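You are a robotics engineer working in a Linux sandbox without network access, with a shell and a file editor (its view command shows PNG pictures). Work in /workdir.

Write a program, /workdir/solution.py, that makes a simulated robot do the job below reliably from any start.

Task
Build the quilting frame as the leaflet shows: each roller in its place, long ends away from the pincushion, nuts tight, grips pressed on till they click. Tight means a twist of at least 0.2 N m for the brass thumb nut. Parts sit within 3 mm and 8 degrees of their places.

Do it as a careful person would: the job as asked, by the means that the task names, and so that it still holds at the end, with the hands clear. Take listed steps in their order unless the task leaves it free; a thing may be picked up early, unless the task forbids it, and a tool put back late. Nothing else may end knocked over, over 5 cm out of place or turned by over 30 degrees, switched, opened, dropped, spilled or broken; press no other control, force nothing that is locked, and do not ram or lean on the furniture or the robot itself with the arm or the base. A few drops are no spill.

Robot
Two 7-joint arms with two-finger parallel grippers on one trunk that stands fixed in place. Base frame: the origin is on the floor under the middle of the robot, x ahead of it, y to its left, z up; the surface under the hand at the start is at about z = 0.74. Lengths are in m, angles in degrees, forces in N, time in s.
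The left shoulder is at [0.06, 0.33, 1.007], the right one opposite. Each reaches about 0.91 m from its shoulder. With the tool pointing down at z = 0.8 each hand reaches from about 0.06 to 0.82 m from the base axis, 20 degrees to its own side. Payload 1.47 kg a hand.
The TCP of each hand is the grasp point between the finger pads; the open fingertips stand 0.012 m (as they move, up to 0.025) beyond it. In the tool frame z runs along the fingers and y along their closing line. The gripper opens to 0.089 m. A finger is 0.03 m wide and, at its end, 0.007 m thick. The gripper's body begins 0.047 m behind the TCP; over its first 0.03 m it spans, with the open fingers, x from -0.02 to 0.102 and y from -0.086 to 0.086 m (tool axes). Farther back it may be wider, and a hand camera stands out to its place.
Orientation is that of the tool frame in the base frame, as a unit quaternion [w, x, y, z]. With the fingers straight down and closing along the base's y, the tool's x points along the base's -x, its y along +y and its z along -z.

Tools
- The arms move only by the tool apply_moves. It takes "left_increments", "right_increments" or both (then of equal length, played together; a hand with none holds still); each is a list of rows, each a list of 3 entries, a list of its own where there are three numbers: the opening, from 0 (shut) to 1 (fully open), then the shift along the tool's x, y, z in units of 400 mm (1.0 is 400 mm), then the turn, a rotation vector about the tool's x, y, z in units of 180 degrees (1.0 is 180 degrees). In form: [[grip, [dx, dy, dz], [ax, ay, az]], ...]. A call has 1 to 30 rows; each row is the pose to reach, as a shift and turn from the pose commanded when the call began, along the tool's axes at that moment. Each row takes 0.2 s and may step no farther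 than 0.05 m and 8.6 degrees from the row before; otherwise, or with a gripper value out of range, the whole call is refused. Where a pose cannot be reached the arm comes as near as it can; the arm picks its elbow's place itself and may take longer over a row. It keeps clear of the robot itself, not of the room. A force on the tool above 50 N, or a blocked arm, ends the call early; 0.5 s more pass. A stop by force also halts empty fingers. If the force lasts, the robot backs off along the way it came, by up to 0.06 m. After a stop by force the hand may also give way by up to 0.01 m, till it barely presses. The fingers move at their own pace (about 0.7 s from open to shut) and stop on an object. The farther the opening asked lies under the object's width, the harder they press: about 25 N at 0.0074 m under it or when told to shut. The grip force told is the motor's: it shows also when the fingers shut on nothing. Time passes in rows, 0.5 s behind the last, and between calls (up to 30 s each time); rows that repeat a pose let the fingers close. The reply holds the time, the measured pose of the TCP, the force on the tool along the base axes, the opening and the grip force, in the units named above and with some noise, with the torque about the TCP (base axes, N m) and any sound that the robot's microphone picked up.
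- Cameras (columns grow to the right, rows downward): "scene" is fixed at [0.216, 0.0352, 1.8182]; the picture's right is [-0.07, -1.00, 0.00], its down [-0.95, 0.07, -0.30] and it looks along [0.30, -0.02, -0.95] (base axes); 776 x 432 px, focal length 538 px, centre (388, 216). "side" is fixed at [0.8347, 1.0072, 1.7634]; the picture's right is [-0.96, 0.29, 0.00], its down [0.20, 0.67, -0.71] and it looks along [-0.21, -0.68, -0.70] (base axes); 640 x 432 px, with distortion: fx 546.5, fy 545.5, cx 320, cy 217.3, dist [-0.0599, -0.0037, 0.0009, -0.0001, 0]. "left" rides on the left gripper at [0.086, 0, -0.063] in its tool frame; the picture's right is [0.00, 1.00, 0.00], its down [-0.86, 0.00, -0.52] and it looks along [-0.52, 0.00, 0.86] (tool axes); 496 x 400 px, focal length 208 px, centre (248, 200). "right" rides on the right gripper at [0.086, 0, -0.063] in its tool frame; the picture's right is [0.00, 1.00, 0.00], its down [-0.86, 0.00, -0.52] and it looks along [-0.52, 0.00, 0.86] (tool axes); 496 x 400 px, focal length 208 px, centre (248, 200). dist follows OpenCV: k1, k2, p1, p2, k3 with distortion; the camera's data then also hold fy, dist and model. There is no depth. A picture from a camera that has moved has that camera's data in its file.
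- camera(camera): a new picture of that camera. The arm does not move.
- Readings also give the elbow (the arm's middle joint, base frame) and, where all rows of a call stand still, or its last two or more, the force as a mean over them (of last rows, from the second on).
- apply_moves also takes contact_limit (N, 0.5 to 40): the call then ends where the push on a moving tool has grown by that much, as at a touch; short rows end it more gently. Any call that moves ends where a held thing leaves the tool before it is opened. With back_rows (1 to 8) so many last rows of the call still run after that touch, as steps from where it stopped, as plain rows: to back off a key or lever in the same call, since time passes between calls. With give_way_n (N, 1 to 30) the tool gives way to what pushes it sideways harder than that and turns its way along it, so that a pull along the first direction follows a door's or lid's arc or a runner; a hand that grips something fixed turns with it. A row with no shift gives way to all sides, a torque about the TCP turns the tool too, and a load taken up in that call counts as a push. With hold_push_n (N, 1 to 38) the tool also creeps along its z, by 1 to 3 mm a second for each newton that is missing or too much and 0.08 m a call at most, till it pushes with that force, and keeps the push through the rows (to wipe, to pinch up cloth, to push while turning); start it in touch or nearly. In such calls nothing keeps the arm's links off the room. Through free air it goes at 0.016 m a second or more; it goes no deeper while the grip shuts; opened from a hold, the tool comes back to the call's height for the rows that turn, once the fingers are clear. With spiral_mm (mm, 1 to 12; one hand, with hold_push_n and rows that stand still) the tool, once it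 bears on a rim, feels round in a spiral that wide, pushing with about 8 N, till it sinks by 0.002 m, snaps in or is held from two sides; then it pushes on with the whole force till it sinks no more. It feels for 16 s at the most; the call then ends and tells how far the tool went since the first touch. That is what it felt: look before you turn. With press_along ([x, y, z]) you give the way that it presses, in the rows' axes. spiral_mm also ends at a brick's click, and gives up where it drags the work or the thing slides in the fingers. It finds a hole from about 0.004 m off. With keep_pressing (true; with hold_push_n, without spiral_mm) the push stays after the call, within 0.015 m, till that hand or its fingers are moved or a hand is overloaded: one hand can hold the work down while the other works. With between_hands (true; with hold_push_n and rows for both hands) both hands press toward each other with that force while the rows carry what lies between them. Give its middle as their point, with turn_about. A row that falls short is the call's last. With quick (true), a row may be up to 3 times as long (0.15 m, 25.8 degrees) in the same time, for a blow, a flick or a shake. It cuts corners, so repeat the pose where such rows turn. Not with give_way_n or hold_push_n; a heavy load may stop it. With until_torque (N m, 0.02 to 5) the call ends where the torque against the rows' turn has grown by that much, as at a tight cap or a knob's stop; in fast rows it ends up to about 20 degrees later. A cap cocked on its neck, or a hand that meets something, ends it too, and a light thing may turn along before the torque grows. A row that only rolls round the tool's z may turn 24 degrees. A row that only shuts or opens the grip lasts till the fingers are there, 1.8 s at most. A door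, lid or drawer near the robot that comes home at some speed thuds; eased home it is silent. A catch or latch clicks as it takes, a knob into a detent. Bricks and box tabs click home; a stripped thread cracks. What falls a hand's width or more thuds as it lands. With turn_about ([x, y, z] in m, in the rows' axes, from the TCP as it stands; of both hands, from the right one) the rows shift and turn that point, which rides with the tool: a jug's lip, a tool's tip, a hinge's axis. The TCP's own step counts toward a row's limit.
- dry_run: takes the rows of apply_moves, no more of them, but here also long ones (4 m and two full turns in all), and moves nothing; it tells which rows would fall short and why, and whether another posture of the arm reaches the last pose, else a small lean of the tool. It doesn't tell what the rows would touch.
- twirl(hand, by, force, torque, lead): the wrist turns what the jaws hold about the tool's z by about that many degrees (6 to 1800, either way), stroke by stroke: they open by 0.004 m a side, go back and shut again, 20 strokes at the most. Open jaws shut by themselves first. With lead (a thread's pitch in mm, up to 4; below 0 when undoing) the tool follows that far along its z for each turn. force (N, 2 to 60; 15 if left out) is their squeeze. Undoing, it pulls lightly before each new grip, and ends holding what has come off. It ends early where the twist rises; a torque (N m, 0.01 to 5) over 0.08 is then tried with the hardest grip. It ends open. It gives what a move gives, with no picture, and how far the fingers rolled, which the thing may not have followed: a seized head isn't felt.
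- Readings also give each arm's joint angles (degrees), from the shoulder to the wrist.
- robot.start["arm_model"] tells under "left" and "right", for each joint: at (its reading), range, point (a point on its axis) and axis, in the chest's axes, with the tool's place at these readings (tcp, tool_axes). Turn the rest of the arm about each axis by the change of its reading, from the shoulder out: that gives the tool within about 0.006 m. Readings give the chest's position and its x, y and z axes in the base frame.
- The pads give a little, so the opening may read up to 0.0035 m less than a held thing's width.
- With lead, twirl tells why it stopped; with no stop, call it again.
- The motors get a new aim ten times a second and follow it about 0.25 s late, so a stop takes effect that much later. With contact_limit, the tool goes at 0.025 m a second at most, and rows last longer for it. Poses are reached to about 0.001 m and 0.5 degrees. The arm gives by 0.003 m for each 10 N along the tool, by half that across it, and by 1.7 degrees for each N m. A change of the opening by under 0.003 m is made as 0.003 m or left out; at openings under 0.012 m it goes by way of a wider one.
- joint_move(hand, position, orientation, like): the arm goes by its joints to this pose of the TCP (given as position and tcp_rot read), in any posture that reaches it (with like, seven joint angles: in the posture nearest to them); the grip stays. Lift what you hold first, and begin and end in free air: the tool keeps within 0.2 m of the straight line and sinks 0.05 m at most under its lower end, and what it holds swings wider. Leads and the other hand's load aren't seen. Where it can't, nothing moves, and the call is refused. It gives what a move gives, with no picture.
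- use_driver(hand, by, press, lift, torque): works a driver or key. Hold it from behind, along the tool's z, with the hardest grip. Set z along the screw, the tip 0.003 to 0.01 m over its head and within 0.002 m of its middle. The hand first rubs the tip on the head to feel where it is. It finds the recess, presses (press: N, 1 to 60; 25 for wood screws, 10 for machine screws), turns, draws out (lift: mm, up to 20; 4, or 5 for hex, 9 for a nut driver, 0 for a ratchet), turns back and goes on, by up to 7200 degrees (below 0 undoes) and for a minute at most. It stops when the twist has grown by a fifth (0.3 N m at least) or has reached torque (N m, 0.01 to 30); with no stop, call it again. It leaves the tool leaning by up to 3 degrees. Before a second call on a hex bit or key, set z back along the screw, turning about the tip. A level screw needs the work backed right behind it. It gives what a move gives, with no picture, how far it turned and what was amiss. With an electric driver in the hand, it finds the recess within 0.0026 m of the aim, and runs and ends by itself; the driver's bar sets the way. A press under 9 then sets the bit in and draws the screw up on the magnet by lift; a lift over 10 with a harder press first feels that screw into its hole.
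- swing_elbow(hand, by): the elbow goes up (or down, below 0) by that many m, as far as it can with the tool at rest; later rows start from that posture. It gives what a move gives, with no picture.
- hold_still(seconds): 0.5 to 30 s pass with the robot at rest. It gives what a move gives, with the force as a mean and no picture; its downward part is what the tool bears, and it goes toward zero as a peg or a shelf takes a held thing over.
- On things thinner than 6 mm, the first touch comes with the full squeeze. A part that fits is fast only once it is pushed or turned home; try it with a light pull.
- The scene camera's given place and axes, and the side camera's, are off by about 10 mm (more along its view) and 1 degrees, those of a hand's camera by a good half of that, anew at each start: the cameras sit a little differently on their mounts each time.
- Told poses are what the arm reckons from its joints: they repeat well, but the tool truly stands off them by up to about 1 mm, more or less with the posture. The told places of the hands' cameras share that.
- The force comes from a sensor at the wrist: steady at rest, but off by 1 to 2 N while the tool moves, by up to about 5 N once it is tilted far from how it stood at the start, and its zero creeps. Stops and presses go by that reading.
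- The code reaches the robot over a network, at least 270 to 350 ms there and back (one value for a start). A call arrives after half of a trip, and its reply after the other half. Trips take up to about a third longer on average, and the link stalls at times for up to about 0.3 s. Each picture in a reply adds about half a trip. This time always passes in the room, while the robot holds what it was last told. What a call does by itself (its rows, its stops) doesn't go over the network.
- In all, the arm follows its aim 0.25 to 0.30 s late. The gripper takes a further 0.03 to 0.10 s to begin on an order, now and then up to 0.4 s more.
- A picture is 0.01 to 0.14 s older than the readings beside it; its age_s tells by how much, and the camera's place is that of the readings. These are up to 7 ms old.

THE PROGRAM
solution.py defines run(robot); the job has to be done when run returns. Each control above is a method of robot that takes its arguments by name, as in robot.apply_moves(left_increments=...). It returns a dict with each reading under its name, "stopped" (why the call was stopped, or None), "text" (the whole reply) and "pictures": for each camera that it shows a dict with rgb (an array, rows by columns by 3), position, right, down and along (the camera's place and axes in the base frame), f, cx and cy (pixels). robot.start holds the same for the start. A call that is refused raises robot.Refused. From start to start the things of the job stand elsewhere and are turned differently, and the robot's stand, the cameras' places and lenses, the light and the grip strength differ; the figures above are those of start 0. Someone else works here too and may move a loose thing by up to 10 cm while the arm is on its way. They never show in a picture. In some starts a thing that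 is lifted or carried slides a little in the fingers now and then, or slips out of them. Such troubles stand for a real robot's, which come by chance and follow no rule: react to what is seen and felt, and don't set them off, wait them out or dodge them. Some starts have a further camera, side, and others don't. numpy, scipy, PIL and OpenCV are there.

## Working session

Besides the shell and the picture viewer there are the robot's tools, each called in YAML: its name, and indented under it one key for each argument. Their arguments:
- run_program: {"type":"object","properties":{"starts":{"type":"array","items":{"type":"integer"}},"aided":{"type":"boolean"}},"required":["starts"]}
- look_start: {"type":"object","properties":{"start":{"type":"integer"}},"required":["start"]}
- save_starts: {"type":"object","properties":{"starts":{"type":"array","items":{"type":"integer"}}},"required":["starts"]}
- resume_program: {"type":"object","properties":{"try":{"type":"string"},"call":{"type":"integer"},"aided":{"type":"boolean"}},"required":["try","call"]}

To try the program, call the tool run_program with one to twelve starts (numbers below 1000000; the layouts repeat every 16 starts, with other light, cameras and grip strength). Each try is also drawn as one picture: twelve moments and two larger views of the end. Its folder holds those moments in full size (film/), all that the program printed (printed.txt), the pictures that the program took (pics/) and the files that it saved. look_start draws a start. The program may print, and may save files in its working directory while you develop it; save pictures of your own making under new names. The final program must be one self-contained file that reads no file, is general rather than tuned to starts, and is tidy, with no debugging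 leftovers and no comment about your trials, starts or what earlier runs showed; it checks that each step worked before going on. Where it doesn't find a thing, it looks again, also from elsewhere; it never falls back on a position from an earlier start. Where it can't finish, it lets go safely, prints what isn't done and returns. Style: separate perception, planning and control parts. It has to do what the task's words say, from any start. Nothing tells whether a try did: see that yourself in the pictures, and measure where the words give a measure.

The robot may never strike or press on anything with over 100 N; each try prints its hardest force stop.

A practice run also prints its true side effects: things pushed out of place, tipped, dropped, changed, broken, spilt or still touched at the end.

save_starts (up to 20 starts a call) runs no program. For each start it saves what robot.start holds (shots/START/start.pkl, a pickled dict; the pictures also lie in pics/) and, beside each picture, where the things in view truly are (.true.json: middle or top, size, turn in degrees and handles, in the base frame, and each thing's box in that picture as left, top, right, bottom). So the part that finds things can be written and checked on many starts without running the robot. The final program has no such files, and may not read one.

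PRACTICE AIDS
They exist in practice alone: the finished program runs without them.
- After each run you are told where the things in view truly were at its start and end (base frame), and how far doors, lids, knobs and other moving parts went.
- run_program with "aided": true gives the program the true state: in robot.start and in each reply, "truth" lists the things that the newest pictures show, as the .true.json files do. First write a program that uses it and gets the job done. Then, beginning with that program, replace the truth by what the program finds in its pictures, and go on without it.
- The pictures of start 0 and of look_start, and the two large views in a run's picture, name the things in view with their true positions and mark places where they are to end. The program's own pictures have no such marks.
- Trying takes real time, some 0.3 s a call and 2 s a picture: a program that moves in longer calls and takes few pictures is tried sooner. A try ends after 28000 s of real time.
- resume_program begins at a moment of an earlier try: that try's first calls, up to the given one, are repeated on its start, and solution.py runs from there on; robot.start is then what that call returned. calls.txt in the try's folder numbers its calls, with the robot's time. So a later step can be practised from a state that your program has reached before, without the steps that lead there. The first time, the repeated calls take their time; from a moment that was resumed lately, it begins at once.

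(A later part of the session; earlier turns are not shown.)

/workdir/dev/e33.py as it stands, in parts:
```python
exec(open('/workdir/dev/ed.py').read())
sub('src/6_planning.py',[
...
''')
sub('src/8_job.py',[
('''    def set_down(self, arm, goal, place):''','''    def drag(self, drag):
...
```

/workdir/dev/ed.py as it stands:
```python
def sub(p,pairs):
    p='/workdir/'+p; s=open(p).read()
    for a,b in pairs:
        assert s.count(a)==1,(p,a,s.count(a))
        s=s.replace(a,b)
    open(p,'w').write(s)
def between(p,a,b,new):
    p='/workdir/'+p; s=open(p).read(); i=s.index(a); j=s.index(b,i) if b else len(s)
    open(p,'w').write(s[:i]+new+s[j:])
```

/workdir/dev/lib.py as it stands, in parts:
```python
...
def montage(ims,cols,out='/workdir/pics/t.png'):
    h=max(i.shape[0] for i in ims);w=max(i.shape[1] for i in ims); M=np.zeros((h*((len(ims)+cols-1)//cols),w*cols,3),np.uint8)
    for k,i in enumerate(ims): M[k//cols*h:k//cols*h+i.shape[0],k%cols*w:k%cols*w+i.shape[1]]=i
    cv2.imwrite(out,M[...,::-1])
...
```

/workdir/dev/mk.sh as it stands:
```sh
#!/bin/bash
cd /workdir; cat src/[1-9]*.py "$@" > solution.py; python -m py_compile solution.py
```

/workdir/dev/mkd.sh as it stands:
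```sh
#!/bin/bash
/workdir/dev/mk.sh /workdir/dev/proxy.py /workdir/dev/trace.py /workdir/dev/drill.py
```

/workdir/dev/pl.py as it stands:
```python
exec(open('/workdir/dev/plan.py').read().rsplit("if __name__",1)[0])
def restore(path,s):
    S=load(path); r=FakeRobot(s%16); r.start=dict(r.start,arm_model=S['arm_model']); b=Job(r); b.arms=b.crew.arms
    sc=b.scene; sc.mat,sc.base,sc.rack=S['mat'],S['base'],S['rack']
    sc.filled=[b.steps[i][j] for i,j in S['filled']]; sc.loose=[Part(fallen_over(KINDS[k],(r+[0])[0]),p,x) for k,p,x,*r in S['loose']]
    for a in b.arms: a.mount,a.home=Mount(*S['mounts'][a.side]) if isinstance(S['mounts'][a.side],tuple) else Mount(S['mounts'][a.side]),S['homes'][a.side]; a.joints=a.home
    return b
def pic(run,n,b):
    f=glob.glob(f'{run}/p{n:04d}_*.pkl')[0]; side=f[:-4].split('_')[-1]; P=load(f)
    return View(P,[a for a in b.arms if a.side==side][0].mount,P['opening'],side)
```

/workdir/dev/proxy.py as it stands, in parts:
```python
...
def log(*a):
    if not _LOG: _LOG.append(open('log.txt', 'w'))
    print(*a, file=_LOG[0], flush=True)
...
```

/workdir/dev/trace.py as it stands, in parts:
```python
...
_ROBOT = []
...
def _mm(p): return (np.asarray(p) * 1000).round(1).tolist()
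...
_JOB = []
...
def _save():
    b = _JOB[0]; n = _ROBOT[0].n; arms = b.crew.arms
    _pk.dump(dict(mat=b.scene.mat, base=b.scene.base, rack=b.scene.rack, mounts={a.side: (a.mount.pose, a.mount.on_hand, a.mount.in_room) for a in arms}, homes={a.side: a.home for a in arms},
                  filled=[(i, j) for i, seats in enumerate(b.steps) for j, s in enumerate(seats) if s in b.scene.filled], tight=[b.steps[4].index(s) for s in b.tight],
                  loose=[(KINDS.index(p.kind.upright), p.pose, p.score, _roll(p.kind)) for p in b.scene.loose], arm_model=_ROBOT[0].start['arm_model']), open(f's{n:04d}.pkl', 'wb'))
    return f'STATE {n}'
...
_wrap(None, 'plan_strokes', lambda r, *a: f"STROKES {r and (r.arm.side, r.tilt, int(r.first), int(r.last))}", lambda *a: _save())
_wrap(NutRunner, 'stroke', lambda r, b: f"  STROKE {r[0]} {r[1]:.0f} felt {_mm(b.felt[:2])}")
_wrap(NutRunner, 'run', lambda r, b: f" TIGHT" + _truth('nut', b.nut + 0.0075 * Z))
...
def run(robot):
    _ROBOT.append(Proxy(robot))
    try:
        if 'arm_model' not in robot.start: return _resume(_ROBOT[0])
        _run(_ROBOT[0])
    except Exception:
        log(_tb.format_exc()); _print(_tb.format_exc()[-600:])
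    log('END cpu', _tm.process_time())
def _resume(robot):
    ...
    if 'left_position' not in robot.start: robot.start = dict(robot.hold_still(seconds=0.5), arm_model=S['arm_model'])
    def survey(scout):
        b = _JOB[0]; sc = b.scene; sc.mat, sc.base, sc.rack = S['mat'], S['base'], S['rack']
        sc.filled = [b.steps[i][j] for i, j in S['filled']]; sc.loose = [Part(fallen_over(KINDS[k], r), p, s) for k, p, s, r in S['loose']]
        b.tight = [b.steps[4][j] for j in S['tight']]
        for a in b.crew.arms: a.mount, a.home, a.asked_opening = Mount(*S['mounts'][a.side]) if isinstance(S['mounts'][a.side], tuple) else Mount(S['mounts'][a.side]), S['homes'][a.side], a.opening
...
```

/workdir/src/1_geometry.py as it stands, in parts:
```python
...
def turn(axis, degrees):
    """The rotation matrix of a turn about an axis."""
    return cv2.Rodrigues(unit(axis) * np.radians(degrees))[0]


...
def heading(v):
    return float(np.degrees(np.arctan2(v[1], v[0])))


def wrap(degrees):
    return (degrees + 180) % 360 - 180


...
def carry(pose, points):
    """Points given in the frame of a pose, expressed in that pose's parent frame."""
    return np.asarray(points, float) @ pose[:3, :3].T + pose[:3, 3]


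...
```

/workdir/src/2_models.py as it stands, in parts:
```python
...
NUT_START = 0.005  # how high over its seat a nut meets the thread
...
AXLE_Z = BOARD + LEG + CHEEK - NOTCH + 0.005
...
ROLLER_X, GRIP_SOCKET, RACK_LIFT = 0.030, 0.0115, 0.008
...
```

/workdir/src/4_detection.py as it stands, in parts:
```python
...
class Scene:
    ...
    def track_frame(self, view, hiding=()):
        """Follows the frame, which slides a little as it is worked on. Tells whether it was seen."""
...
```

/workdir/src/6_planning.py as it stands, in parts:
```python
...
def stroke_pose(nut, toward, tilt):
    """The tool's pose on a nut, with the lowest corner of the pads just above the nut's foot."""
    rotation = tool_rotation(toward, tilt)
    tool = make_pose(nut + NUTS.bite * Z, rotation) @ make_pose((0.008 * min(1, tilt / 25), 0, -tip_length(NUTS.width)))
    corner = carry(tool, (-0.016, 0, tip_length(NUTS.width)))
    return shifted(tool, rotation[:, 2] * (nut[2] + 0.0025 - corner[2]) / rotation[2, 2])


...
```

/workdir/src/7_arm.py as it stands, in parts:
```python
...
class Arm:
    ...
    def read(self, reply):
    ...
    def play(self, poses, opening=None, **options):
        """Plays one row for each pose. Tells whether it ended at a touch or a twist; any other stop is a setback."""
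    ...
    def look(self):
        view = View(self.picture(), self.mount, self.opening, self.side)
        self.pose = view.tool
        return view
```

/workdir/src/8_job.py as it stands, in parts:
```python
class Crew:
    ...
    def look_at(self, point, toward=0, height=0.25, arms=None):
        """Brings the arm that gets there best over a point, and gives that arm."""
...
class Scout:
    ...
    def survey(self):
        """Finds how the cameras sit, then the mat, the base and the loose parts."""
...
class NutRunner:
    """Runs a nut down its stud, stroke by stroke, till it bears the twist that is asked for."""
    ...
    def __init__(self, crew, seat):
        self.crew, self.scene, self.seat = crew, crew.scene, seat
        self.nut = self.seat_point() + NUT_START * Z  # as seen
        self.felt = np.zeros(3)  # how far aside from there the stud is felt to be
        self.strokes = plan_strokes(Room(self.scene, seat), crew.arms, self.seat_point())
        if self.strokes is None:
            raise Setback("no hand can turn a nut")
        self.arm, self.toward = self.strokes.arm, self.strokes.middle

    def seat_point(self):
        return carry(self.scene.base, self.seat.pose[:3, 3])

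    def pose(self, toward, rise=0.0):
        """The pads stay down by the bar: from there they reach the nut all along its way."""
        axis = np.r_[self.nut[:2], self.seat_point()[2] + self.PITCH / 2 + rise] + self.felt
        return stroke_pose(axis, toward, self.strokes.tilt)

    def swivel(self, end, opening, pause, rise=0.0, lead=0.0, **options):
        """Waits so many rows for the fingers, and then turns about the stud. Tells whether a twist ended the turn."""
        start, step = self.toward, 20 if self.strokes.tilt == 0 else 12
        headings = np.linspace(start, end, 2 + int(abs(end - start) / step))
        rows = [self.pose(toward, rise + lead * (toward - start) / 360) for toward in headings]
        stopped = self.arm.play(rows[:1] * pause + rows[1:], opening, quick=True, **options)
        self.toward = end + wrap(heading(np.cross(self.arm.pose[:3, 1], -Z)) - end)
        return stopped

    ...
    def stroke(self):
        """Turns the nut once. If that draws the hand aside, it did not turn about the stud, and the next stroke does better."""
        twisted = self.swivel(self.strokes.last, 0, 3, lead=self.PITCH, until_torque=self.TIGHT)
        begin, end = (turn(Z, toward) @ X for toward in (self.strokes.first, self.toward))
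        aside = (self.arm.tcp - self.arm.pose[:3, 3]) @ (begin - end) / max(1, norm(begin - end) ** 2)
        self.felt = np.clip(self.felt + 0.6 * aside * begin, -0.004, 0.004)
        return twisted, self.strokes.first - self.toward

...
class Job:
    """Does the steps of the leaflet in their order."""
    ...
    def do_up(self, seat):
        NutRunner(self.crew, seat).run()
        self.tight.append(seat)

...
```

```bash
cd /workdir; cat dev/resume.txt; echo; head -5 runs/030_start205/log.txt | cut -c1-200; grep "STROKE\|NUT\|TIGHT\|PRINT" runs/030_start205/log.txt | cut -c1-100 | head -60; ls -la --time-style=full-iso runs/029_start205/log.txt runs/029_start205/p0* runs/030_start205/log.txt | head -5; cat dev/st2.py; grep -n "STROKE_OPENING =\|LONGEST_STROKE =" src/*.py
```

```text
PRINT [[-175.0, 175.0], [-116.0, 118.0], [-175.0, 175.0], [-3.0, 181.0], [-175.0, 175.0], [-95.0, 178.0], [-175.0, 175.0]]
  #1 t=3.5 joint l   p=[329.6, 420.5, 1079.9] o=88.9 g=0.1 F=[0.2, 0.1, 0.3] T=[-0.01, 0.03, 0.01]   [0, -48, -14, 139, -8, 79, -9]
  #2 t=7.2 joint r   p=[748.8, -64.4, 923.2] o=88.9 g=0.1 F=[0.0, 0.3, 0.7] T=[-0.05, 0.04, -0.02]   [22, 36, -1, 85, 0, 29, 2]
  #3 t=9.5 apply r 7 {'contact_limit': 3} p=[748.0, -64.3, 893.6] o=35.2 g=0.0 F=[-0.3, 0.1, 0.4] T=[-0.02, -0.01, -0.02]   
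PRINT right 92 [-0.1 -0.1  0.1] [  1  64  32  42   1  71 -78] [0.343, -0.2988, 1.0939] 
PRINT [[-175.0, 175.0], [-116.0, 118.0], [-175.0, 175.0], [-3.0, 181.0], [-175.0, 175.0], [-95.0, 17
PRINT right 92 [-0.1 -0.1  0.1] [  1  64  32  42   1  71 -78] [0.343, -0.2988, 1.0939] 
PRINT right -44 [0.2 0.2 0.8] [ 44  59 -31  52  -3  63  74] [0.2771, -0.1601, 1.1191] 
PRINT right 92 [0.1 0.4 0.4] [  0  64  33  42   0  71 -78] [0.3429, -0.2999, 1.0939] 
PRINT right -44 [ 0.3 -0.5 -0.2] [ 43  59 -30  52  -4  63  74] [0.278, -0.1612, 1.1189] 
PRINT right 92 [-0.4  0.3 -0.8] [  0  65  34  43  -1  70 -78] [0.3429, -0.3018, 1.0939] 
PRINT right -44 [ 0.1 -0.5  0.2] [ 43  59 -29  53  -4  63  75] [0.2782, -0.1622, 1.1198] 
PRINT right 92 [ 0.6 -1.5  0.8] [  0  65  35  42  -2  71 -78] [0.3439, -0.3019, 1.091] 
PRINT right -44 [ 0.2 -0.4 -0.2] [ 43  59 -29  53  -4  62  75] [0.2781, -0.1619, 1.1199] 
PRINT right 92 [-0.3 -0.7 -0.6] [ -1  65  35  43  -2  70 -77] [0.344, -0.304, 1.0931] 
PRINT right -44 [-0.3 -0.2  0. ] [ 43  59 -29  53  -5  62  75] [0.278, -0.1619, 1.1201] 
PRINT right 92 [-0.7 -0.  -0.3] [ -1  65  36  43  -3  70 -78] [0.3439, -0.3049, 1.093] 
PRINT right -44 [-0.4 -0.5 -0.6] [ 43  59 -28  54  -5  62  75] [0.2781, -0.162, 1.1201] 
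PRINT right 92 [0.1 0.1 1. ] [ -1  65  36  43  -3  70 -77] [0.3441, -0.3051, 1.0921] 
PRINT right -44 [-0.1 -1.1 -0.9] [ 43  59 -28  53  -5  62  75] [0.2789, -0.1621, 1.119] 
-rw-r--r-- 1 agent agent 4712 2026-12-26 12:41:20.441251826 +0000 runs/029_start205/log.txt
-rw-r--r-- 1 agent agent 1848 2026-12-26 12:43:28.889581063 +0000 runs/030_start205/log.txt
exec(open('/workdir/dev/lib.py').read())
import re
f,key=sys.argv[1],sys.argv[2]; on=False
for l in open(f'runs/{f}/log.txt'):
    if l.startswith('STROKES'):
        on=key in l
        if on: side,tilt,first,last=eval(l[8:].split('cpu')[0]); nut=None; print(l.strip())
    if not on: continue
    if l.startswith(' NUT'): nut=np.array(eval(re.search(r'(\[.*?\])',l).group(1)))/1000; print(l.strip()[:90])
    if l.startswith(' TIGHT'): break
    m=re.match(r'  #(\d+) t=(\S+) apply \w (\d+) .*?p=(\[.*?\]) o=(\S+).*?F=(\[.*?\]) T=(\[.*?\])',l)
    if m and nut is not None:
        n=int(m.group(3)); p=np.array(eval(m.group(4))); at_last='until' in l or n==4
        print(m.group(1),m.group(2),n,'last ' if at_last else 'first',(p-1000*stroke_pose(nut,last if at_last else first,tilt)[:3,3]).round(1),'o',m.group(5),m.group(6),m.group(7))cat: dev/resume.txt: No such file or directory
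ls: cannot access 'runs/029_start205/p0*': No such file or directory
```

```bash
cd /workdir; cp -r src bak/src_031; for s in 221 217 222 211 212; do grep -B1 -A1 "STROKES ('[a-z]*', [134]" runs/031_start$s/log.txt | cut -c1-60 | tr '\n' ' '; echo; done
cat > dev/x.py <<'E'
def _stroke(b):
    r=b.swivel(b.strokes.last, 0, 3, lead=b.PITCH, until_torque=b.TIGHT)
    log('  DEV', _mm(b.arm.tcp-b.arm.pose[:3,3]), b.arm.force, [t['centre']+[t['yaw']] for t in _ROBOT[0].truth if 'base' in t['name']])
    return r, b.strokes.first-b.toward
NutRunner.stroke=_stroke
def _swivel(self, end, opening, pause, rise=0.0, lead=0.0, **options):
    start, step = self.toward, 20 if self.strokes.tilt == 0 else 12 if opening else 6.5
    headings = np.linspace(start, end, 2 + int(abs(end - start) / step))
    rows = [self.pose(toward, rise + lead * (toward - start) / 360) for toward in headings]
    stopped = self.arm.play(rows[:1] * pause + rows[1:], opening, quick=step>8, **options)
    self.toward = end + wrap(heading(np.cross(self.arm.pose[:3, 1], -Z)) - end)
    return stopped
NutRunner.swivel=_swivel
def _build(job):
    _JOB.append(job); job.scout.survey()
    job.do_up([s for s in job.steps[4] if s not in job.tight][0])
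Job.build=_build
Job.withdraw=lambda j: None
E
echo "/workdir/runs/031_start222/s0549.pkl exec(open('/workdir/dev/x.py').read(),globals())" > dev/resume.txt; ls runs/031_start222/s0549.pkl; dev/mkd.sh
```

```text
STATE 564 STROKES ('right', 30, 92, -44)    #565 t=1144.7 apply l 2  p=[584.8, 150.9, 919.0] o=35.2 g= 
STATE 511 STROKES ('right', 15, 92, -44)    #512 t=1041.5 apply l 2  p=[578.2, 168.6, 918.4] o=35.1 g= 
STATE 549 STROKES ('left', 30, 36, -92)    #550 t=1115.9 apply l 2  p=[579.0, 218.5, 919.1] o=34.7 g= -- STATE 624 STROKES ('left', 30, 36, -92)    #625 t=1300.2 apply l 2  p=[724.3, -13.3, 915.1] o=88.8 g= -- STATE 632 STROKES ('left', 15, 36, -92)    #633 t=1317.2 joint l   p=[707.9, -7.6, 918.4] o=88.8 g=0. 
STATE 524 STROKES ('right', 15, 92, -44)    #525 t=1080.5 apply l 2  p=[577.7, 168.4, 919.7] o=35.3 g= 
STATE 385 STROKES ('left', 15, 52, -68)    #386 t=780.9 apply l 2  p=[785.9, 216.5, 917.9] o=88.8 g=0 -- STATE 528 STROKES ('left', 40, 28, -76)    #529 t=1128.5 apply l 2  p=[630.0, 219.0, 918.9] o=35.2 g= 
runs/031_start222/s0549.pkl
```

resume_program:
  try: "031_start222"
  call: 549
  aided: true

```text
start 222: the program ran to its end; ended at 1114 s after 0 calls; force stops 0; side effects: none; picture: runs/032_start222/film.png
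truly, at the start (base frame, m): quilting frame base middle [0.657, 0.138, 0.807], turned -90.0 degrees; round leg middle [0.413, 0.016, 0.76], turned -75.0 degrees; round leg middle [0.439, 0.339, 0.766], turned 86.0 degrees; round leg middle [0.512, -0.128, 0.766], turned -16.0 degrees; round leg middle [0.502, 0.147, 0.766], turned 125.0 degrees; notched cheek middle [0.647, -0.097, 0.763], turned -90.0 degrees; top bar middle [0.647, -0.203, 0.752], turned -90.0 degrees; notched cheek middle [0.647, -0.15, 0.763], turned -90.0 degrees; top bar middle [0.647, -0.256, 0.752], turned -90.0 degrees; cloth roller middle [0.617, 0.429, 0.767], turned 90.0 degrees; cloth roller middle [0.617, 0.369, 0.767], turned 90.0 degrees; cloth roller middle [0.617, 0.489, 0.767], turned 90.0 degrees; pincushion middle [0.517, 0.048, 0.765], turned 82.0 degrees; brass thumb nut middle [0.416, 0.227, 0.747], turned 93.0 degrees; brass thumb nut middle [0.532, 0.193, 0.753], turned 8.0 degrees; brass thumb nut middle [0.413, 0.274, 0.747], turned 158.0 degrees
truly, at the end (base frame, m): quilting frame base middle [0.657, 0.138, 0.807], turned -90.0 degrees; round leg middle [0.579, -0.001, 0.786], turned -123.0 degrees; round leg middle [0.579, 0.219, 0.786], turned 57.0 degrees; round leg middle [0.735, 0.219, 0.786], turned -108.0 degrees; notched cheek middle [0.657, 0.219, 0.823], turned -90.0 degrees; top bar middle [0.657, 0.219, 0.846], turned -90.0 degrees; notched cheek middle [0.657, -0.002, 0.823], turned -90.0 degrees; top bar middle [0.658, -0.002, 0.846], turned -90.0 degrees; cloth roller middle [0.611, 0.101, 0.833], turned 0.0 degrees; cloth roller middle [0.657, 0.102, 0.833], turned 0.0 degrees; cloth roller middle [0.703, 0.101, 0.833], turned 0.0 degrees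; pincushion middle [0.517, 0.048, 0.765], turned 82.0 degrees; brass thumb nut middle [0.735, 0.218, 0.859], turned 172.0 degrees; brass thumb nut middle [0.579, -0.002, 0.865], turned -66.0 degrees; brass thumb nut middle [0.579, 0.218, 0.859], turned 36.0 degrees; brass thumb nut middle [0.735, -0.002, 0.865], turned -121.0 degrees
Traceback (most recent call last):
  File "solution.py", line 2710, in run
    _run(_ROBOT[0])
    ~~~~^^^^^^^^^^^
  File "solution.py", line 2613, in run
    job = Job(robot)
  File "solution.py", line 2524, in __init__
    self.scout = Scout(robot, self.crew)
                 ~~~~~^^^^^^^^^^^^^^^^^^
  File "solution.py", line 2044, in __init__
    self.pictures = {arm: [dict(robot.start["pictures"][arm.side], tcp=arm.tcp)] for arm in crew.arms}
                                ~~~~~~~~~~~~~~~~~~~~~~~^^^^^^^^^^
KeyError: 'right'
```

```bash
cd /workdir; python3 - <<'E'
exec(open('/workdir/dev/ed.py').read())
sub('dev/trace.py',[("if 'arm_model' not in robot.start: return _resume(_ROBOT[0])","if robot.start.get('t', 1) > 0.5: return _resume(_ROBOT[0])"),
("    def survey(scout):","    robot.start = dict(robot.start, pictures={'left': {}, 'right': {}})\n    def survey(scout):")])
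E
dev/mkd.sh
```

```text
(no output)
```

resume_program:
  try: "031_start222"
  call: 549
  aided: true

```text
start 222: the program ran to its end; ended at 1354 s after 82 calls; force stops 0; side effects: none; picture: runs/033_start222/film.png
truly, at the start (base frame, m): quilting frame base middle [0.657, 0.138, 0.807], turned -90.0 degrees; round leg middle [0.413, 0.016, 0.76], turned -75.0 degrees; round leg middle [0.439, 0.339, 0.766], turned 86.0 degrees; round leg middle [0.512, -0.128, 0.766], turned -16.0 degrees; round leg middle [0.502, 0.147, 0.766], turned 125.0 degrees; notched cheek middle [0.647, -0.097, 0.763], turned -90.0 degrees; top bar middle [0.647, -0.203, 0.752], turned -90.0 degrees; notched cheek middle [0.647, -0.15, 0.763], turned -90.0 degrees; top bar middle [0.647, -0.256, 0.752], turned -90.0 degrees; cloth roller middle [0.617, 0.429, 0.767], turned 90.0 degrees; cloth roller middle [0.617, 0.369, 0.767], turned 90.0 degrees; cloth roller middle [0.617, 0.489, 0.767], turned 90.0 degrees; pincushion middle [0.517, 0.048, 0.765], turned 82.0 degrees; brass thumb nut middle [0.416, 0.227, 0.747], turned 93.0 degrees; brass thumb nut middle [0.532, 0.193, 0.753], turned 8.0 degrees; brass thumb nut middle [0.413, 0.274, 0.747], turned 158.0 degrees
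truly, at the end (base frame, m): quilting frame base middle [0.655, 0.137, 0.807], turned -91.0 degrees; round leg middle [0.575, -0.001, 0.786], turned -123.0 degrees; round leg middle [0.578, 0.219, 0.786], turned 57.0 degrees; round leg middle [0.734, 0.217, 0.786], turned -108.0 degrees; notched cheek middle [0.656, 0.217, 0.823], turned -90.0 degrees; top bar middle [0.657, 0.218, 0.846], turned -91.0 degrees; notched cheek middle [0.653, -0.003, 0.823], turned -91.0 degrees; top bar middle [0.654, -0.003, 0.846], turned -91.0 degrees; cloth roller middle [0.609, 0.101, 0.833], turned -1.0 degrees; cloth roller middle [0.655, 0.101, 0.833], turned -1.0 degrees; cloth roller middle [0.701, 0.099, 0.833], turned -1.0 degrees; pincushion middle [0.517, 0.048, 0.765], turned 82.0 degrees; brass thumb nut middle [0.734, 0.216, 0.859], turned 172.0 degrees; brass thumb nut middle [0.576, -0.002, 0.865], turned -67.0 degrees; brass thumb nut middle [0.578, 0.218, 0.859], turned 35.0 degrees; brass thumb nut middle [0.732, -0.004, 0.859], turned -148.0 degrees
Not done: a grip is not on, a grip is not on, a grip is not on, a pincushion is not on, a nut is not tight.
```

```bash
cd /workdir; grep "DEV\|NUT\|TIGHT\|PRINT\|STROKES" runs/033_start222/log.txt | cut -c1-140
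```

```text
STROKES ('left', 30, 36, -92) 
 NUT [734.8, -1.3, 855.9]  TRUTH-mine [-155.8, -0.7, 1.6] tilt 0 yaw -66.0 
  DEV [-0.1, -0.1, 0.9] [-0.8 -0.1  0.6] [[0.657, 0.138, 0.807, -90.0]]
 NUT [734.4, -1.4, 856.0]  TRUTH-mine [-155.4, -0.6, 1.5] tilt 0 yaw -66.0 
  DEV [0.3, 0.2, 0.4] [-0.5  0.4  0. ] [[0.657, 0.138, 0.807, -90.0]]
  DEV [0.1, 0.1, 0.5] [-0.3  0.8  0. ] [[0.657, 0.138, 0.807, -90.0]]
  DEV [0.0, -0.3, 0.8] [-0.8  0.4  0. ] [[0.657, 0.138, 0.807, -90.0]]
  DEV [-0.1, -0.6, -0.0] [-1.6  0.3  0. ] [[0.657, 0.138, 0.807, -90.0]]
 NUT [733.9, -1.7, 854.4]  TRUTH-mine [-155.9, -0.3, 3.1] tilt 0 yaw -67.0 
  DEV [0.3, -0.1, -0.3] [-0.8  0.5 -0.1] [[0.657, 0.138, 0.807, -90.0]]
  DEV [0.2, 0.3, 0.4] [0.1 0.3 0.2] [[0.657, 0.138, 0.807, -90.0]]
  DEV [-0.2, -0.3, 0.4] [-0.4  0.3  0.2] [[0.657, 0.138, 0.807, -90.0]]
  DEV [-0.3, -0.5, 0.5] [ 0.  -0.1 -0.2] [[0.657, 0.138, 0.807, -90.0]]
 NUT [733.3, -1.8, 852.5]  TRUTH-mine [-155.3, -0.2, 5.0] tilt 0 yaw -67.0 
  DEV [-0.0, -0.2, -0.1] [-0.7  0.5  0.1] [[0.656, 0.138, 0.807, -90.0]]
  DEV [-0.2, -0.6, -0.0] [ 0.7 -0.3  0.3] [[0.656, 0.138, 0.807, -90.0]]
  DEV [-0.2, -0.3, 0.5] [-0.1  0.   0. ] [[0.656, 0.138, 0.807, -90.0]]
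  DEV [-0.4, -0.6, 0.4] [-1.4  0.2  0.1] [[0.656, 0.138, 0.807, -90.0]]
 NUT [732.7, -2.3, 851.1]  TRUTH-mine [-155.7, 0.3, 6.4] tilt 0 yaw -67.0 
  DEV [-0.6, -0.9, 0.1] [-0.2  0.7  0.4] [[0.656, 0.138, 0.807, -90.0]]
  DEV [-0.7, -0.6, 0.1] [-0.4  0.9  0. ] [[0.656, 0.138, 0.807, -90.0]]
  DEV [-0.6, -0.2, -0.4] [0.3 0.5 0.2] [[0.656, 0.138, 0.807, -90.0]]
  DEV [-0.7, -0.6, 0.4] [-0.5  0.2  0. ] [[0.656, 0.138, 0.807, -90.0]]
 NUT [731.5, -3.1, 849.9]  TRUTH-mine [-155.5, 1.1, 7.6] tilt 0 yaw -67.0 
  DEV [0.4, -0.0, 0.4] [2.3 2.  0.7] [[0.656, 0.137, 0.807, -91.0]]
  DEV [0.0, 0.0, 0.0] [0.  1.3 1.1] [[0.656, 0.137, 0.807, -91.0]]
 NUT [730.8, -3.5, 848.5]  TRUTH-mine [-154.8, 1.5, 9.0] tilt 0 yaw -67.0 
  DEV [0.8, -0.8, 1.1] [2.6 2.5 0.4] [[0.655, 0.137, 0.807, -91.0]]
  DEV [0.0, 0.0, 0.0] [1.  2.5 0.5] [[0.655, 0.137, 0.807, -91.0]]
 TIGHT TRUTH-mine [1.2, -0.5, -0.5] tilt 0 yaw -148.0 
PRINT Not done: a grip is not on, a grip is not on, a grip is not on, a pincushion is not on, a nut is not tight.
```

```bash
cd /workdir; python3 dev/st2.py 028_start205 "30, 92" | cut -c1-130 | head -70
```

```text
STROKES ('right', 30, 92, -44)
NUT [751.1, -60.9, 858.9]  TRUTH-mine [-156.1, -7.1, -1.4] tilt 0 yaw 125.0
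547 1074.2 1 first [ 0.3 -0.3 20.2] o 35.6 [0.5, -0.3, -0.7] [0.08, 0.06, 0.03]
548 1076.0 5 first [ 0.3 -0.4 -1.4] o 35.6 [0.5, -0.2, -0.8] [0.08, 0.05, 0.02]
549 1080.0 15 last  [ 0.4 -0.9 -1.4] o 25.3 [-0.5, -1.5, 1.1] [-0.01, 0.01, -0.02]
550 1081.9 4 last  [-0.2  0.3 -2.2] o 35.6 [0.5, -0.2, -0.8] [-0.02, 0.0, -0.04]
552 1085.7 12 first [ 0.5 -0.  -2.2] o 35.6 [0.6, 0.1, -1.0] [0.05, 0.08, 0.03]
553 1086.9 2 first [ 0.7 -0.6 -1.7] o 35.6 [0.3, -0.2, -0.8] [0.08, 0.04, 0.01]
NUT [751.6, -61.4, 857.0]  TRUTH-mine [-155.6, -7.6, 0.5] tilt 0 yaw 125.0
555 1091.4 15 last  [ 0.  -0.6  0. ] o 26.0 [0.9, -1.3, -0.1] [-0.07, 0.04, -0.07]
556 1095.4 14 first [-1.1  0.4 -0.7] o 34.8 [0.1, -0.2, -1.0] [0.08, 0.0, -0.01]
557 1099.4 15 last  [ 0.5 -1.3 -0.2] o 25.3 [2.3, -1.4, 0.9] [-0.06, 0.09, -0.01]
558 1103.3 14 first [-0.5 -0.  -0.7] o 35.2 [0.7, -0.3, -0.8] [0.09, 0.09, 0.03]
559 1107.4 15 last  [ 0.4 -2.5 -1.2] o 26.0 [-0.2, -3.0, -0.5] [-0.08, 0.01, -0.01]
560 1111.2 14 first [0.6 0.5 0.3] o 34.8 [0.5, -0.1, 1.3] [-0.06, 0.08, 0.03]
561 1115.6 15 last  [ 0.6 -3.7 -1.9] o 25.3 [-1.2, -3.8, -0.1] [-0.17, 0.12, 0.0]
562 1117.8 4 last  [ 0.6 -3.8 -1.9] o 35.2 [0.4, -0.3, -0.3] [0.02, 0.01, -0.02]
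564 1121.8 12 first [-1.1  3.8 -1.2] o 35.2 [0.0, -0.6, -0.7] [0.11, 0.0, -0.01]
565 1123.0 2 first [-1.2  4.2 -1.1] o 35.2 [0.0, -0.2, -0.6] [0.07, 0.0, -0.01]
NUT [750.7, -63.3, 854.3]  TRUTH-mine [-155.7, -6.7, 3.2] tilt 0 yaw 125.0
567 1127.3 15 last  [ 1.4 -7.1  1. ] o 25.3 [-1.5, -7.5, 1.9] [-0.18, 0.07, -0.01]
568 1131.7 14 first [-0.1 -0.2 -0.7] o 35.2 [0.0, -0.1, -0.6] [0.05, 0.01, -0.01]
569 1135.7 15 last  [ 1.4 -5.3 -0.4] o 26.0 [-0.4, -4.4, -0.8] [-0.11, 0.04, -0.01]
570 1140.2 14 first [-0.2  0.1 -1. ] o 34.8 [0.2, -0.4, -0.9] [0.11, 0.03, -0.01]
571 1144.6 15 last  [ 1.1 -5.1 -1. ] o 25.3 [0.3, -3.8, -0.2] [-0.1, 0.02, -0.01]
572 1148.5 14 first [ 0.2  0.2 -0.5] o 35.2 [0.2, -0.4, -0.9] [0.11, 0.02, -0.01]
573 1152.6 15 last  [ 1.2 -5.7 -1.4] o 25.5 [-2.1, -5.5, 0.2] [-0.05, 0.02, 0.01]
574 1154.8 4 last  [ 1.2 -5.8 -1.4] o 34.8 [-0.1, -0.2, -0.9] [-0.02, -0.06, -0.01]
576 1158.8 12 first [-1.5  5.7 -1.6] o 34.8 [-0.1, -0.2, -0.6] [0.06, -0.02, -0.02]
577 1160.0 2 first [-1.4  5.7 -1.3] o 34.8 [-0.2, 0.0, -0.6] [0.05, -0.03, -0.03]
NUT [750.4, -66.1, 854.7]  TRUTH-mine [-156.4, -6.9, 2.8] tilt 0 yaw 125.0
579 1166.3 15 last  [ 1.9 -8.7 -1.7] o 25.3 [-0.2, -8.8, -0.9] [-0.06, -0.13, 0.04]
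580 1170.5 14 first [ 0.4  0.2 -0.5] o 35.2 [-0.3, 0.1, -0.8] [0.05, -0.04, -0.05]
581 1174.7 15 last  [ 1.1 -6.7 -2. ] o 25.5 [-2.4, -5.9, -0.6] [-0.1, -0.06, -0.03]
582 1179.1 14 first [-0.2  0.1 -1.5] o 35.6 [-0.2, 0.1, -1.3] [0.08, -0.02, -0.04]
583 1183.6 15 last  [ 1.2 -7.3 -2. ] o 25.3 [-2.5, -7.2, 0.2] [-0.06, -0.07, 0.0]
584 1188.0 14 first [-0.1  0.4 -2.1] o 35.2 [0.2, -0.1, -0.7] [0.06, 0.02, -0.01]
585 1192.3 15 last  [ 1.4 -8.6 -2.3] o 25.3 [-0.9, -7.7, -0.7] [-0.19, 0.07, -0.03]
586 1194.6 4 last  [ 1.4 -8.7 -2.3] o 35.2 [0.1, 0.0, -1.0] [-0.06, -0.05, -0.02]
588 1199.0 12 first [-1.2  8.  -1.4] o 35.2 [-0.2, 0.0, -1.0] [0.06, -0.02, -0.03]
589 1201.1 2 first [-2.   9.2 -1.1] o 35.2 [0.0, -0.2, -0.9] [0.08, 0.01, -0.02]
NUT [752.0, -67.1, 853.8]  TRUTH-mine [-156.0, -7.9, 3.7] tilt 0 yaw 125.0
591 1206.2 15 last  [ 1.9 -9.   0.2] o 25.5 [-1.5, -8.5, 1.0] [-0.19, 0.05, -0.02]
592 1210.5 14 first [ 0.4 -0.3 -0.9] o 34.8 [-0.1, 0.4, -1.2] [0.04, 0.0, -0.01]
593 1214.6 15 last  [ 1.6 -8.  -0.8] o 25.3 [-2.0, -8.3, 0.4] [-0.07, -0.06, 0.0]
594 1219.0 14 first [ 0.2  0.3 -1.1] o 35.2 [-0.4, 0.0, -1.0] [0.07, -0.04, -0.04]
595 1223.0 15 last  [ 1.7 -8.8 -1.3] o 25.3 [-2.8, -9.1, 1.2] [-0.18, -0.02, 0.01]
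596 1227.3 14 first [ 0.5 -0.6  0.4] o 35.2 [0.0, -0.4, -0.6] [0.1, 0.0, -0.01]
597 1231.3 15 last  [ 2.  -9.3 -1.6] o 25.3 [-1.0, -9.1, 0.7] [-0.19, 0.03, -0.02]
598 1233.6 4 last  [ 1.9 -9.4 -1.5] o 35.2 [0.1, 0.0, -0.8] [-0.04, -0.03, -0.02]
600 1237.5 12 first [-2.2  9.7 -1.8] o 35.2 [-0.2, -0.2, -0.7] [0.06, -0.03, -0.03]
601 1238.7 2 first [-1.9  8.8 -1.9] o 35.2 [0.1, -0.3, -0.9] [0.1, 0.02, -0.01]
NUT [754.6, -65.9, 855.2]  TRUTH-mine [-154.6, -11.1, 2.3] tilt 0 yaw 126.0
603 1243.0 15 last  [ 2.1 -8.4 -1.1] o 25.3 [1.3, -8.2, -0.6] [-0.09, -0.06, 0.03]
604 1247.4 14 first [-0.6  0.9 -0.2] o 35.2 [0.0, 0.1, -0.9] [0.05, 0.01, 0.0]
605 1251.9 15 last  [ 1.3 -6.5 -0.1] o 25.3 [-0.1, -5.5, -0.2] [-0.17, -0.03, 0.14]
606 1256.3 14 first [-0.1  0.4  0.7] o 35.2 [-0.5, 0.1, -0.7] [0.05, -0.06, -0.05]
607 1258.7 15 last  [ 1.  -1.8 -0.1] o 25.3 [0.7, 0.9, -0.3] [0.16, 0.03, -0.06]
608 1260.3 4 last  [ 1.1 -4.9 -1.3] o 35.2 [0.4, 0.1, -0.9] [0.04, 0.02, 0.01]
610 1262.3 2 first [-0.2 -0.6 -0.5] o 35.2 [0.3, -0.7, -0.7] [0.14, 0.04, 0.01]
611 1263.5 2 first [-0.3 -0.6 -0.4] o 35.2 [0.2, -0.2, -0.9] [0.1, 0.02, 0.0]
NUT [753.2, -67.4, 855.3]  TRUTH-mine [-157.2, -9.6, 2.2] tilt 0 yaw 125.0
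613 1267.9 15 last  [ 5.4 -8.2  6.5] o 0.0 [-0.3, -0.5, -0.7] [0.04, -0.09, 0.02]
614 1269.1 2 first [ 3.3 -2.8 28.6] o 0.0 [-0.3, -0.2, -0.8] [0.0, -0.09, 0.01]
STROKES ('right', 30, 92, -44)
NUT [741.0, -74.6, 850.1]  TRUTH-mine [-156.0, -1.4, 7.4] tilt 0 yaw 123.0
625 1286.2 1 first [ 0.1  0.4 21.1] o 34.8 [0.2, -0.5, -1.1] [0.12, 0.03, 0.0]
626 1288.0 5 first [-0.   0.7 -0.2] o 34.8 [0.1, -0.1, -0.3] [0.03, 0.0, -0.01]
627 1290.5 15 last  [ 1.1 -3.6 -0.2] o 25.3 [-1.0, -0.4, 0.1] [0.12, 0.02, -0.01]
628 1292.2 4 last  [ 0.8 -4.6  0.6] o 35.6 [0.1, 0.0, -0.5] [0.03, -0.01, -0.01]
```

```bash
cd /workdir; python3 - <<'E'
exec(open('/workdir/dev/ed.py').read())
sub('src/8_job.py',[
("""        self.nut = self.seat_point() + NUT_START * Z  # as seen
        self.felt = np.zeros(3)  # how far aside from there the stud is felt to be
""","""        self.nut = self.seat_point() + NUT_START * Z
"""),
("""        axis = np.r_[self.nut[:2], self.seat_point()[2] + self.PITCH / 2 + rise] + self.felt
        return stroke_pose(axis, toward, self.strokes.tilt)
""","""        return stroke_pose(np.r_[self.nut[:2], self.seat_point()[2] + self.PITCH / 2 + rise], toward, self.strokes.tilt)
"""),
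("""        \"\"\"Waits so many rows for the fingers, and then turns about the stud. Tells whether a twist ended the turn.\"\"\"
        start, step = self.toward, 20 if self.strokes.tilt == 0 else 12
""","""        \"\"\"Waits so many rows for the fingers, and then turns about the stud. Tells whether a twist ended the turn.

        A leaning hand strays from the stud if it turns fast, and would drag the frame along.
        \"\"\"
        start, step = self.toward, 20 if self.strokes.tilt == 0 else 12 if opening else 6.5
"""),
("opening, quick=True, **options)\n        self.toward","opening, quick=step > 8, **options)\n        self.toward"),
("        self.felt = np.clip(self.felt + 0.6 * aside * begin, -0.004, 0.004)\n","        self.nut += (aside - np.clip(aside, -0.0006, 0.0006)) * begin\n"),
])
sub('dev/trace.py',[("felt {_mm(b.felt[:2])}","nut {_mm(b.nut)}")])
E
cat > dev/x.py <<'E'
def _build(job):
    _JOB.append(job); job.scout.survey(); sc=job.scene
    for toward,h,back in ((0,0.22,0.0),(90,0.22,0.0),(-90,0.22,0.0),(45,0.25,0),(-45,0.25,0),(0,0.17,0.03),(0,0.30,0.0)):
        try:
            p=carry(sc.base,(ROLLER_X,0,AXLE_Z))
            v=job.crew.look_at(p-turn(Z,toward)@X*back,toward,h).look(); sc.track_frame(v); _save()
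        except Setback as e: log(e)
Job.build=_build
Job.withdraw=lambda j: None
E
echo "/workdir/runs/031_start216/s0230.pkl exec(open('/workdir/dev/x.py').read(),globals())" > dev/resume.txt; dev/mkd.sh
```

```text
(no output)
```

resume_program:
  try: "031_start216"
  call: 230
  aided: true

```text
start 216: the program ran to its end; ended at 480 s after 21 calls; force stops 0; side effects: none; picture: runs/034_start216/film.png
truly, at the start (base frame, m): quilting frame base middle [0.557, 0.038, 0.807], turned -90.0 degrees; round leg middle [0.311, 0.247, 0.75], turned 95.0 degrees; round leg middle [0.417, 0.123, 0.766], turned -90.0 degrees; round leg middle [0.404, 0.048, 0.766], turned 106.0 degrees; round leg middle [0.42, -0.212, 0.766], turned 26.0 degrees; notched cheek middle [0.547, -0.197, 0.763], turned -90.0 degrees; top bar middle [0.616, -0.307, 0.752], turned 91.0 degrees; notched cheek middle [0.547, -0.25, 0.763], turned -90.0 degrees; top bar middle [0.547, -0.356, 0.752], turned -90.0 degrees; cloth roller middle [0.517, 0.329, 0.767], turned 90.0 degrees; cloth roller middle [0.517, 0.269, 0.767], turned 90.0 degrees; cloth roller middle [0.517, 0.389, 0.767], turned 90.0 degrees; pincushion middle [0.482, -0.302, 0.765], turned 24.0 degrees; brass thumb nut middle [0.351, 0.1, 0.753], turned 153.0 degrees; brass thumb nut middle [0.318, 0.16, 0.747], turned 110.0 degrees; brass thumb nut middle [0.428, 0.184, 0.753], turned 174.0 degrees
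truly, at the end (base frame, m): quilting frame base middle [0.557, 0.038, 0.807], turned -90.0 degrees; round leg middle [0.479, 0.118, 0.786], turned 163.0 degrees; round leg middle [0.635, 0.118, 0.786], turned 155.0 degrees; round leg middle [0.636, -0.101, 0.786], turned 103.0 degrees; round leg middle [0.479, -0.102, 0.786], turned 77.0 degrees; notched cheek middle [0.557, 0.118, 0.823], turned -90.0 degrees; top bar middle [0.616, -0.307, 0.752], turned 91.0 degrees; notched cheek middle [0.558, -0.101, 0.823], turned -90.0 degrees; top bar middle [0.547, -0.356, 0.752], turned -90.0 degrees; cloth roller middle [0.511, 0.0, 0.833], turned 0.0 degrees; cloth roller middle [0.558, 0.001, 0.833], turned 0.0 degrees; cloth roller middle [0.603, 0.015, 0.833], turned -180.0 degrees; pincushion middle [0.482, -0.302, 0.765], turned 24.0 degrees; brass thumb nut middle [0.351, 0.1, 0.753], turned 153.0 degrees; brass thumb nut middle [0.318, 0.16, 0.747], turned 110.0 degrees; brass thumb nut middle [0.428, 0.184, 0.753], turned 174.0 degrees
Not done: a bar is not on, a bar is not on, a nut is not on, a nut is not on, a nut is not on, a nut is not on, a grip is not on, a grip is not on, a grip is not on, a pincushion is not on, a nut is not tight, a nut is not tight, a nut is not tight, a nut is not tight.
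```

```bash
cd /workdir; cat > dev/t1.py <<'E'
exec(open('/workdir/dev/pl.py').read())
run='runs/034_start216'; ims=[]
for f in sorted(glob.glob(run+'/p0*.pkl')):
    n=int(f.split('/')[-1][1:5]); b=restore(f'{run}/s{n:04d}.pkl',216); v=pic(run,n,b)
    ims.append(cv2.resize(v.rgb.astype(np.uint8),None,fx=1.3,fy=1.3,interpolation=cv2.INTER_CUBIC))
montage(ims[:6],3)
E
python3 dev/t1.py
```

```text
(no output)
```

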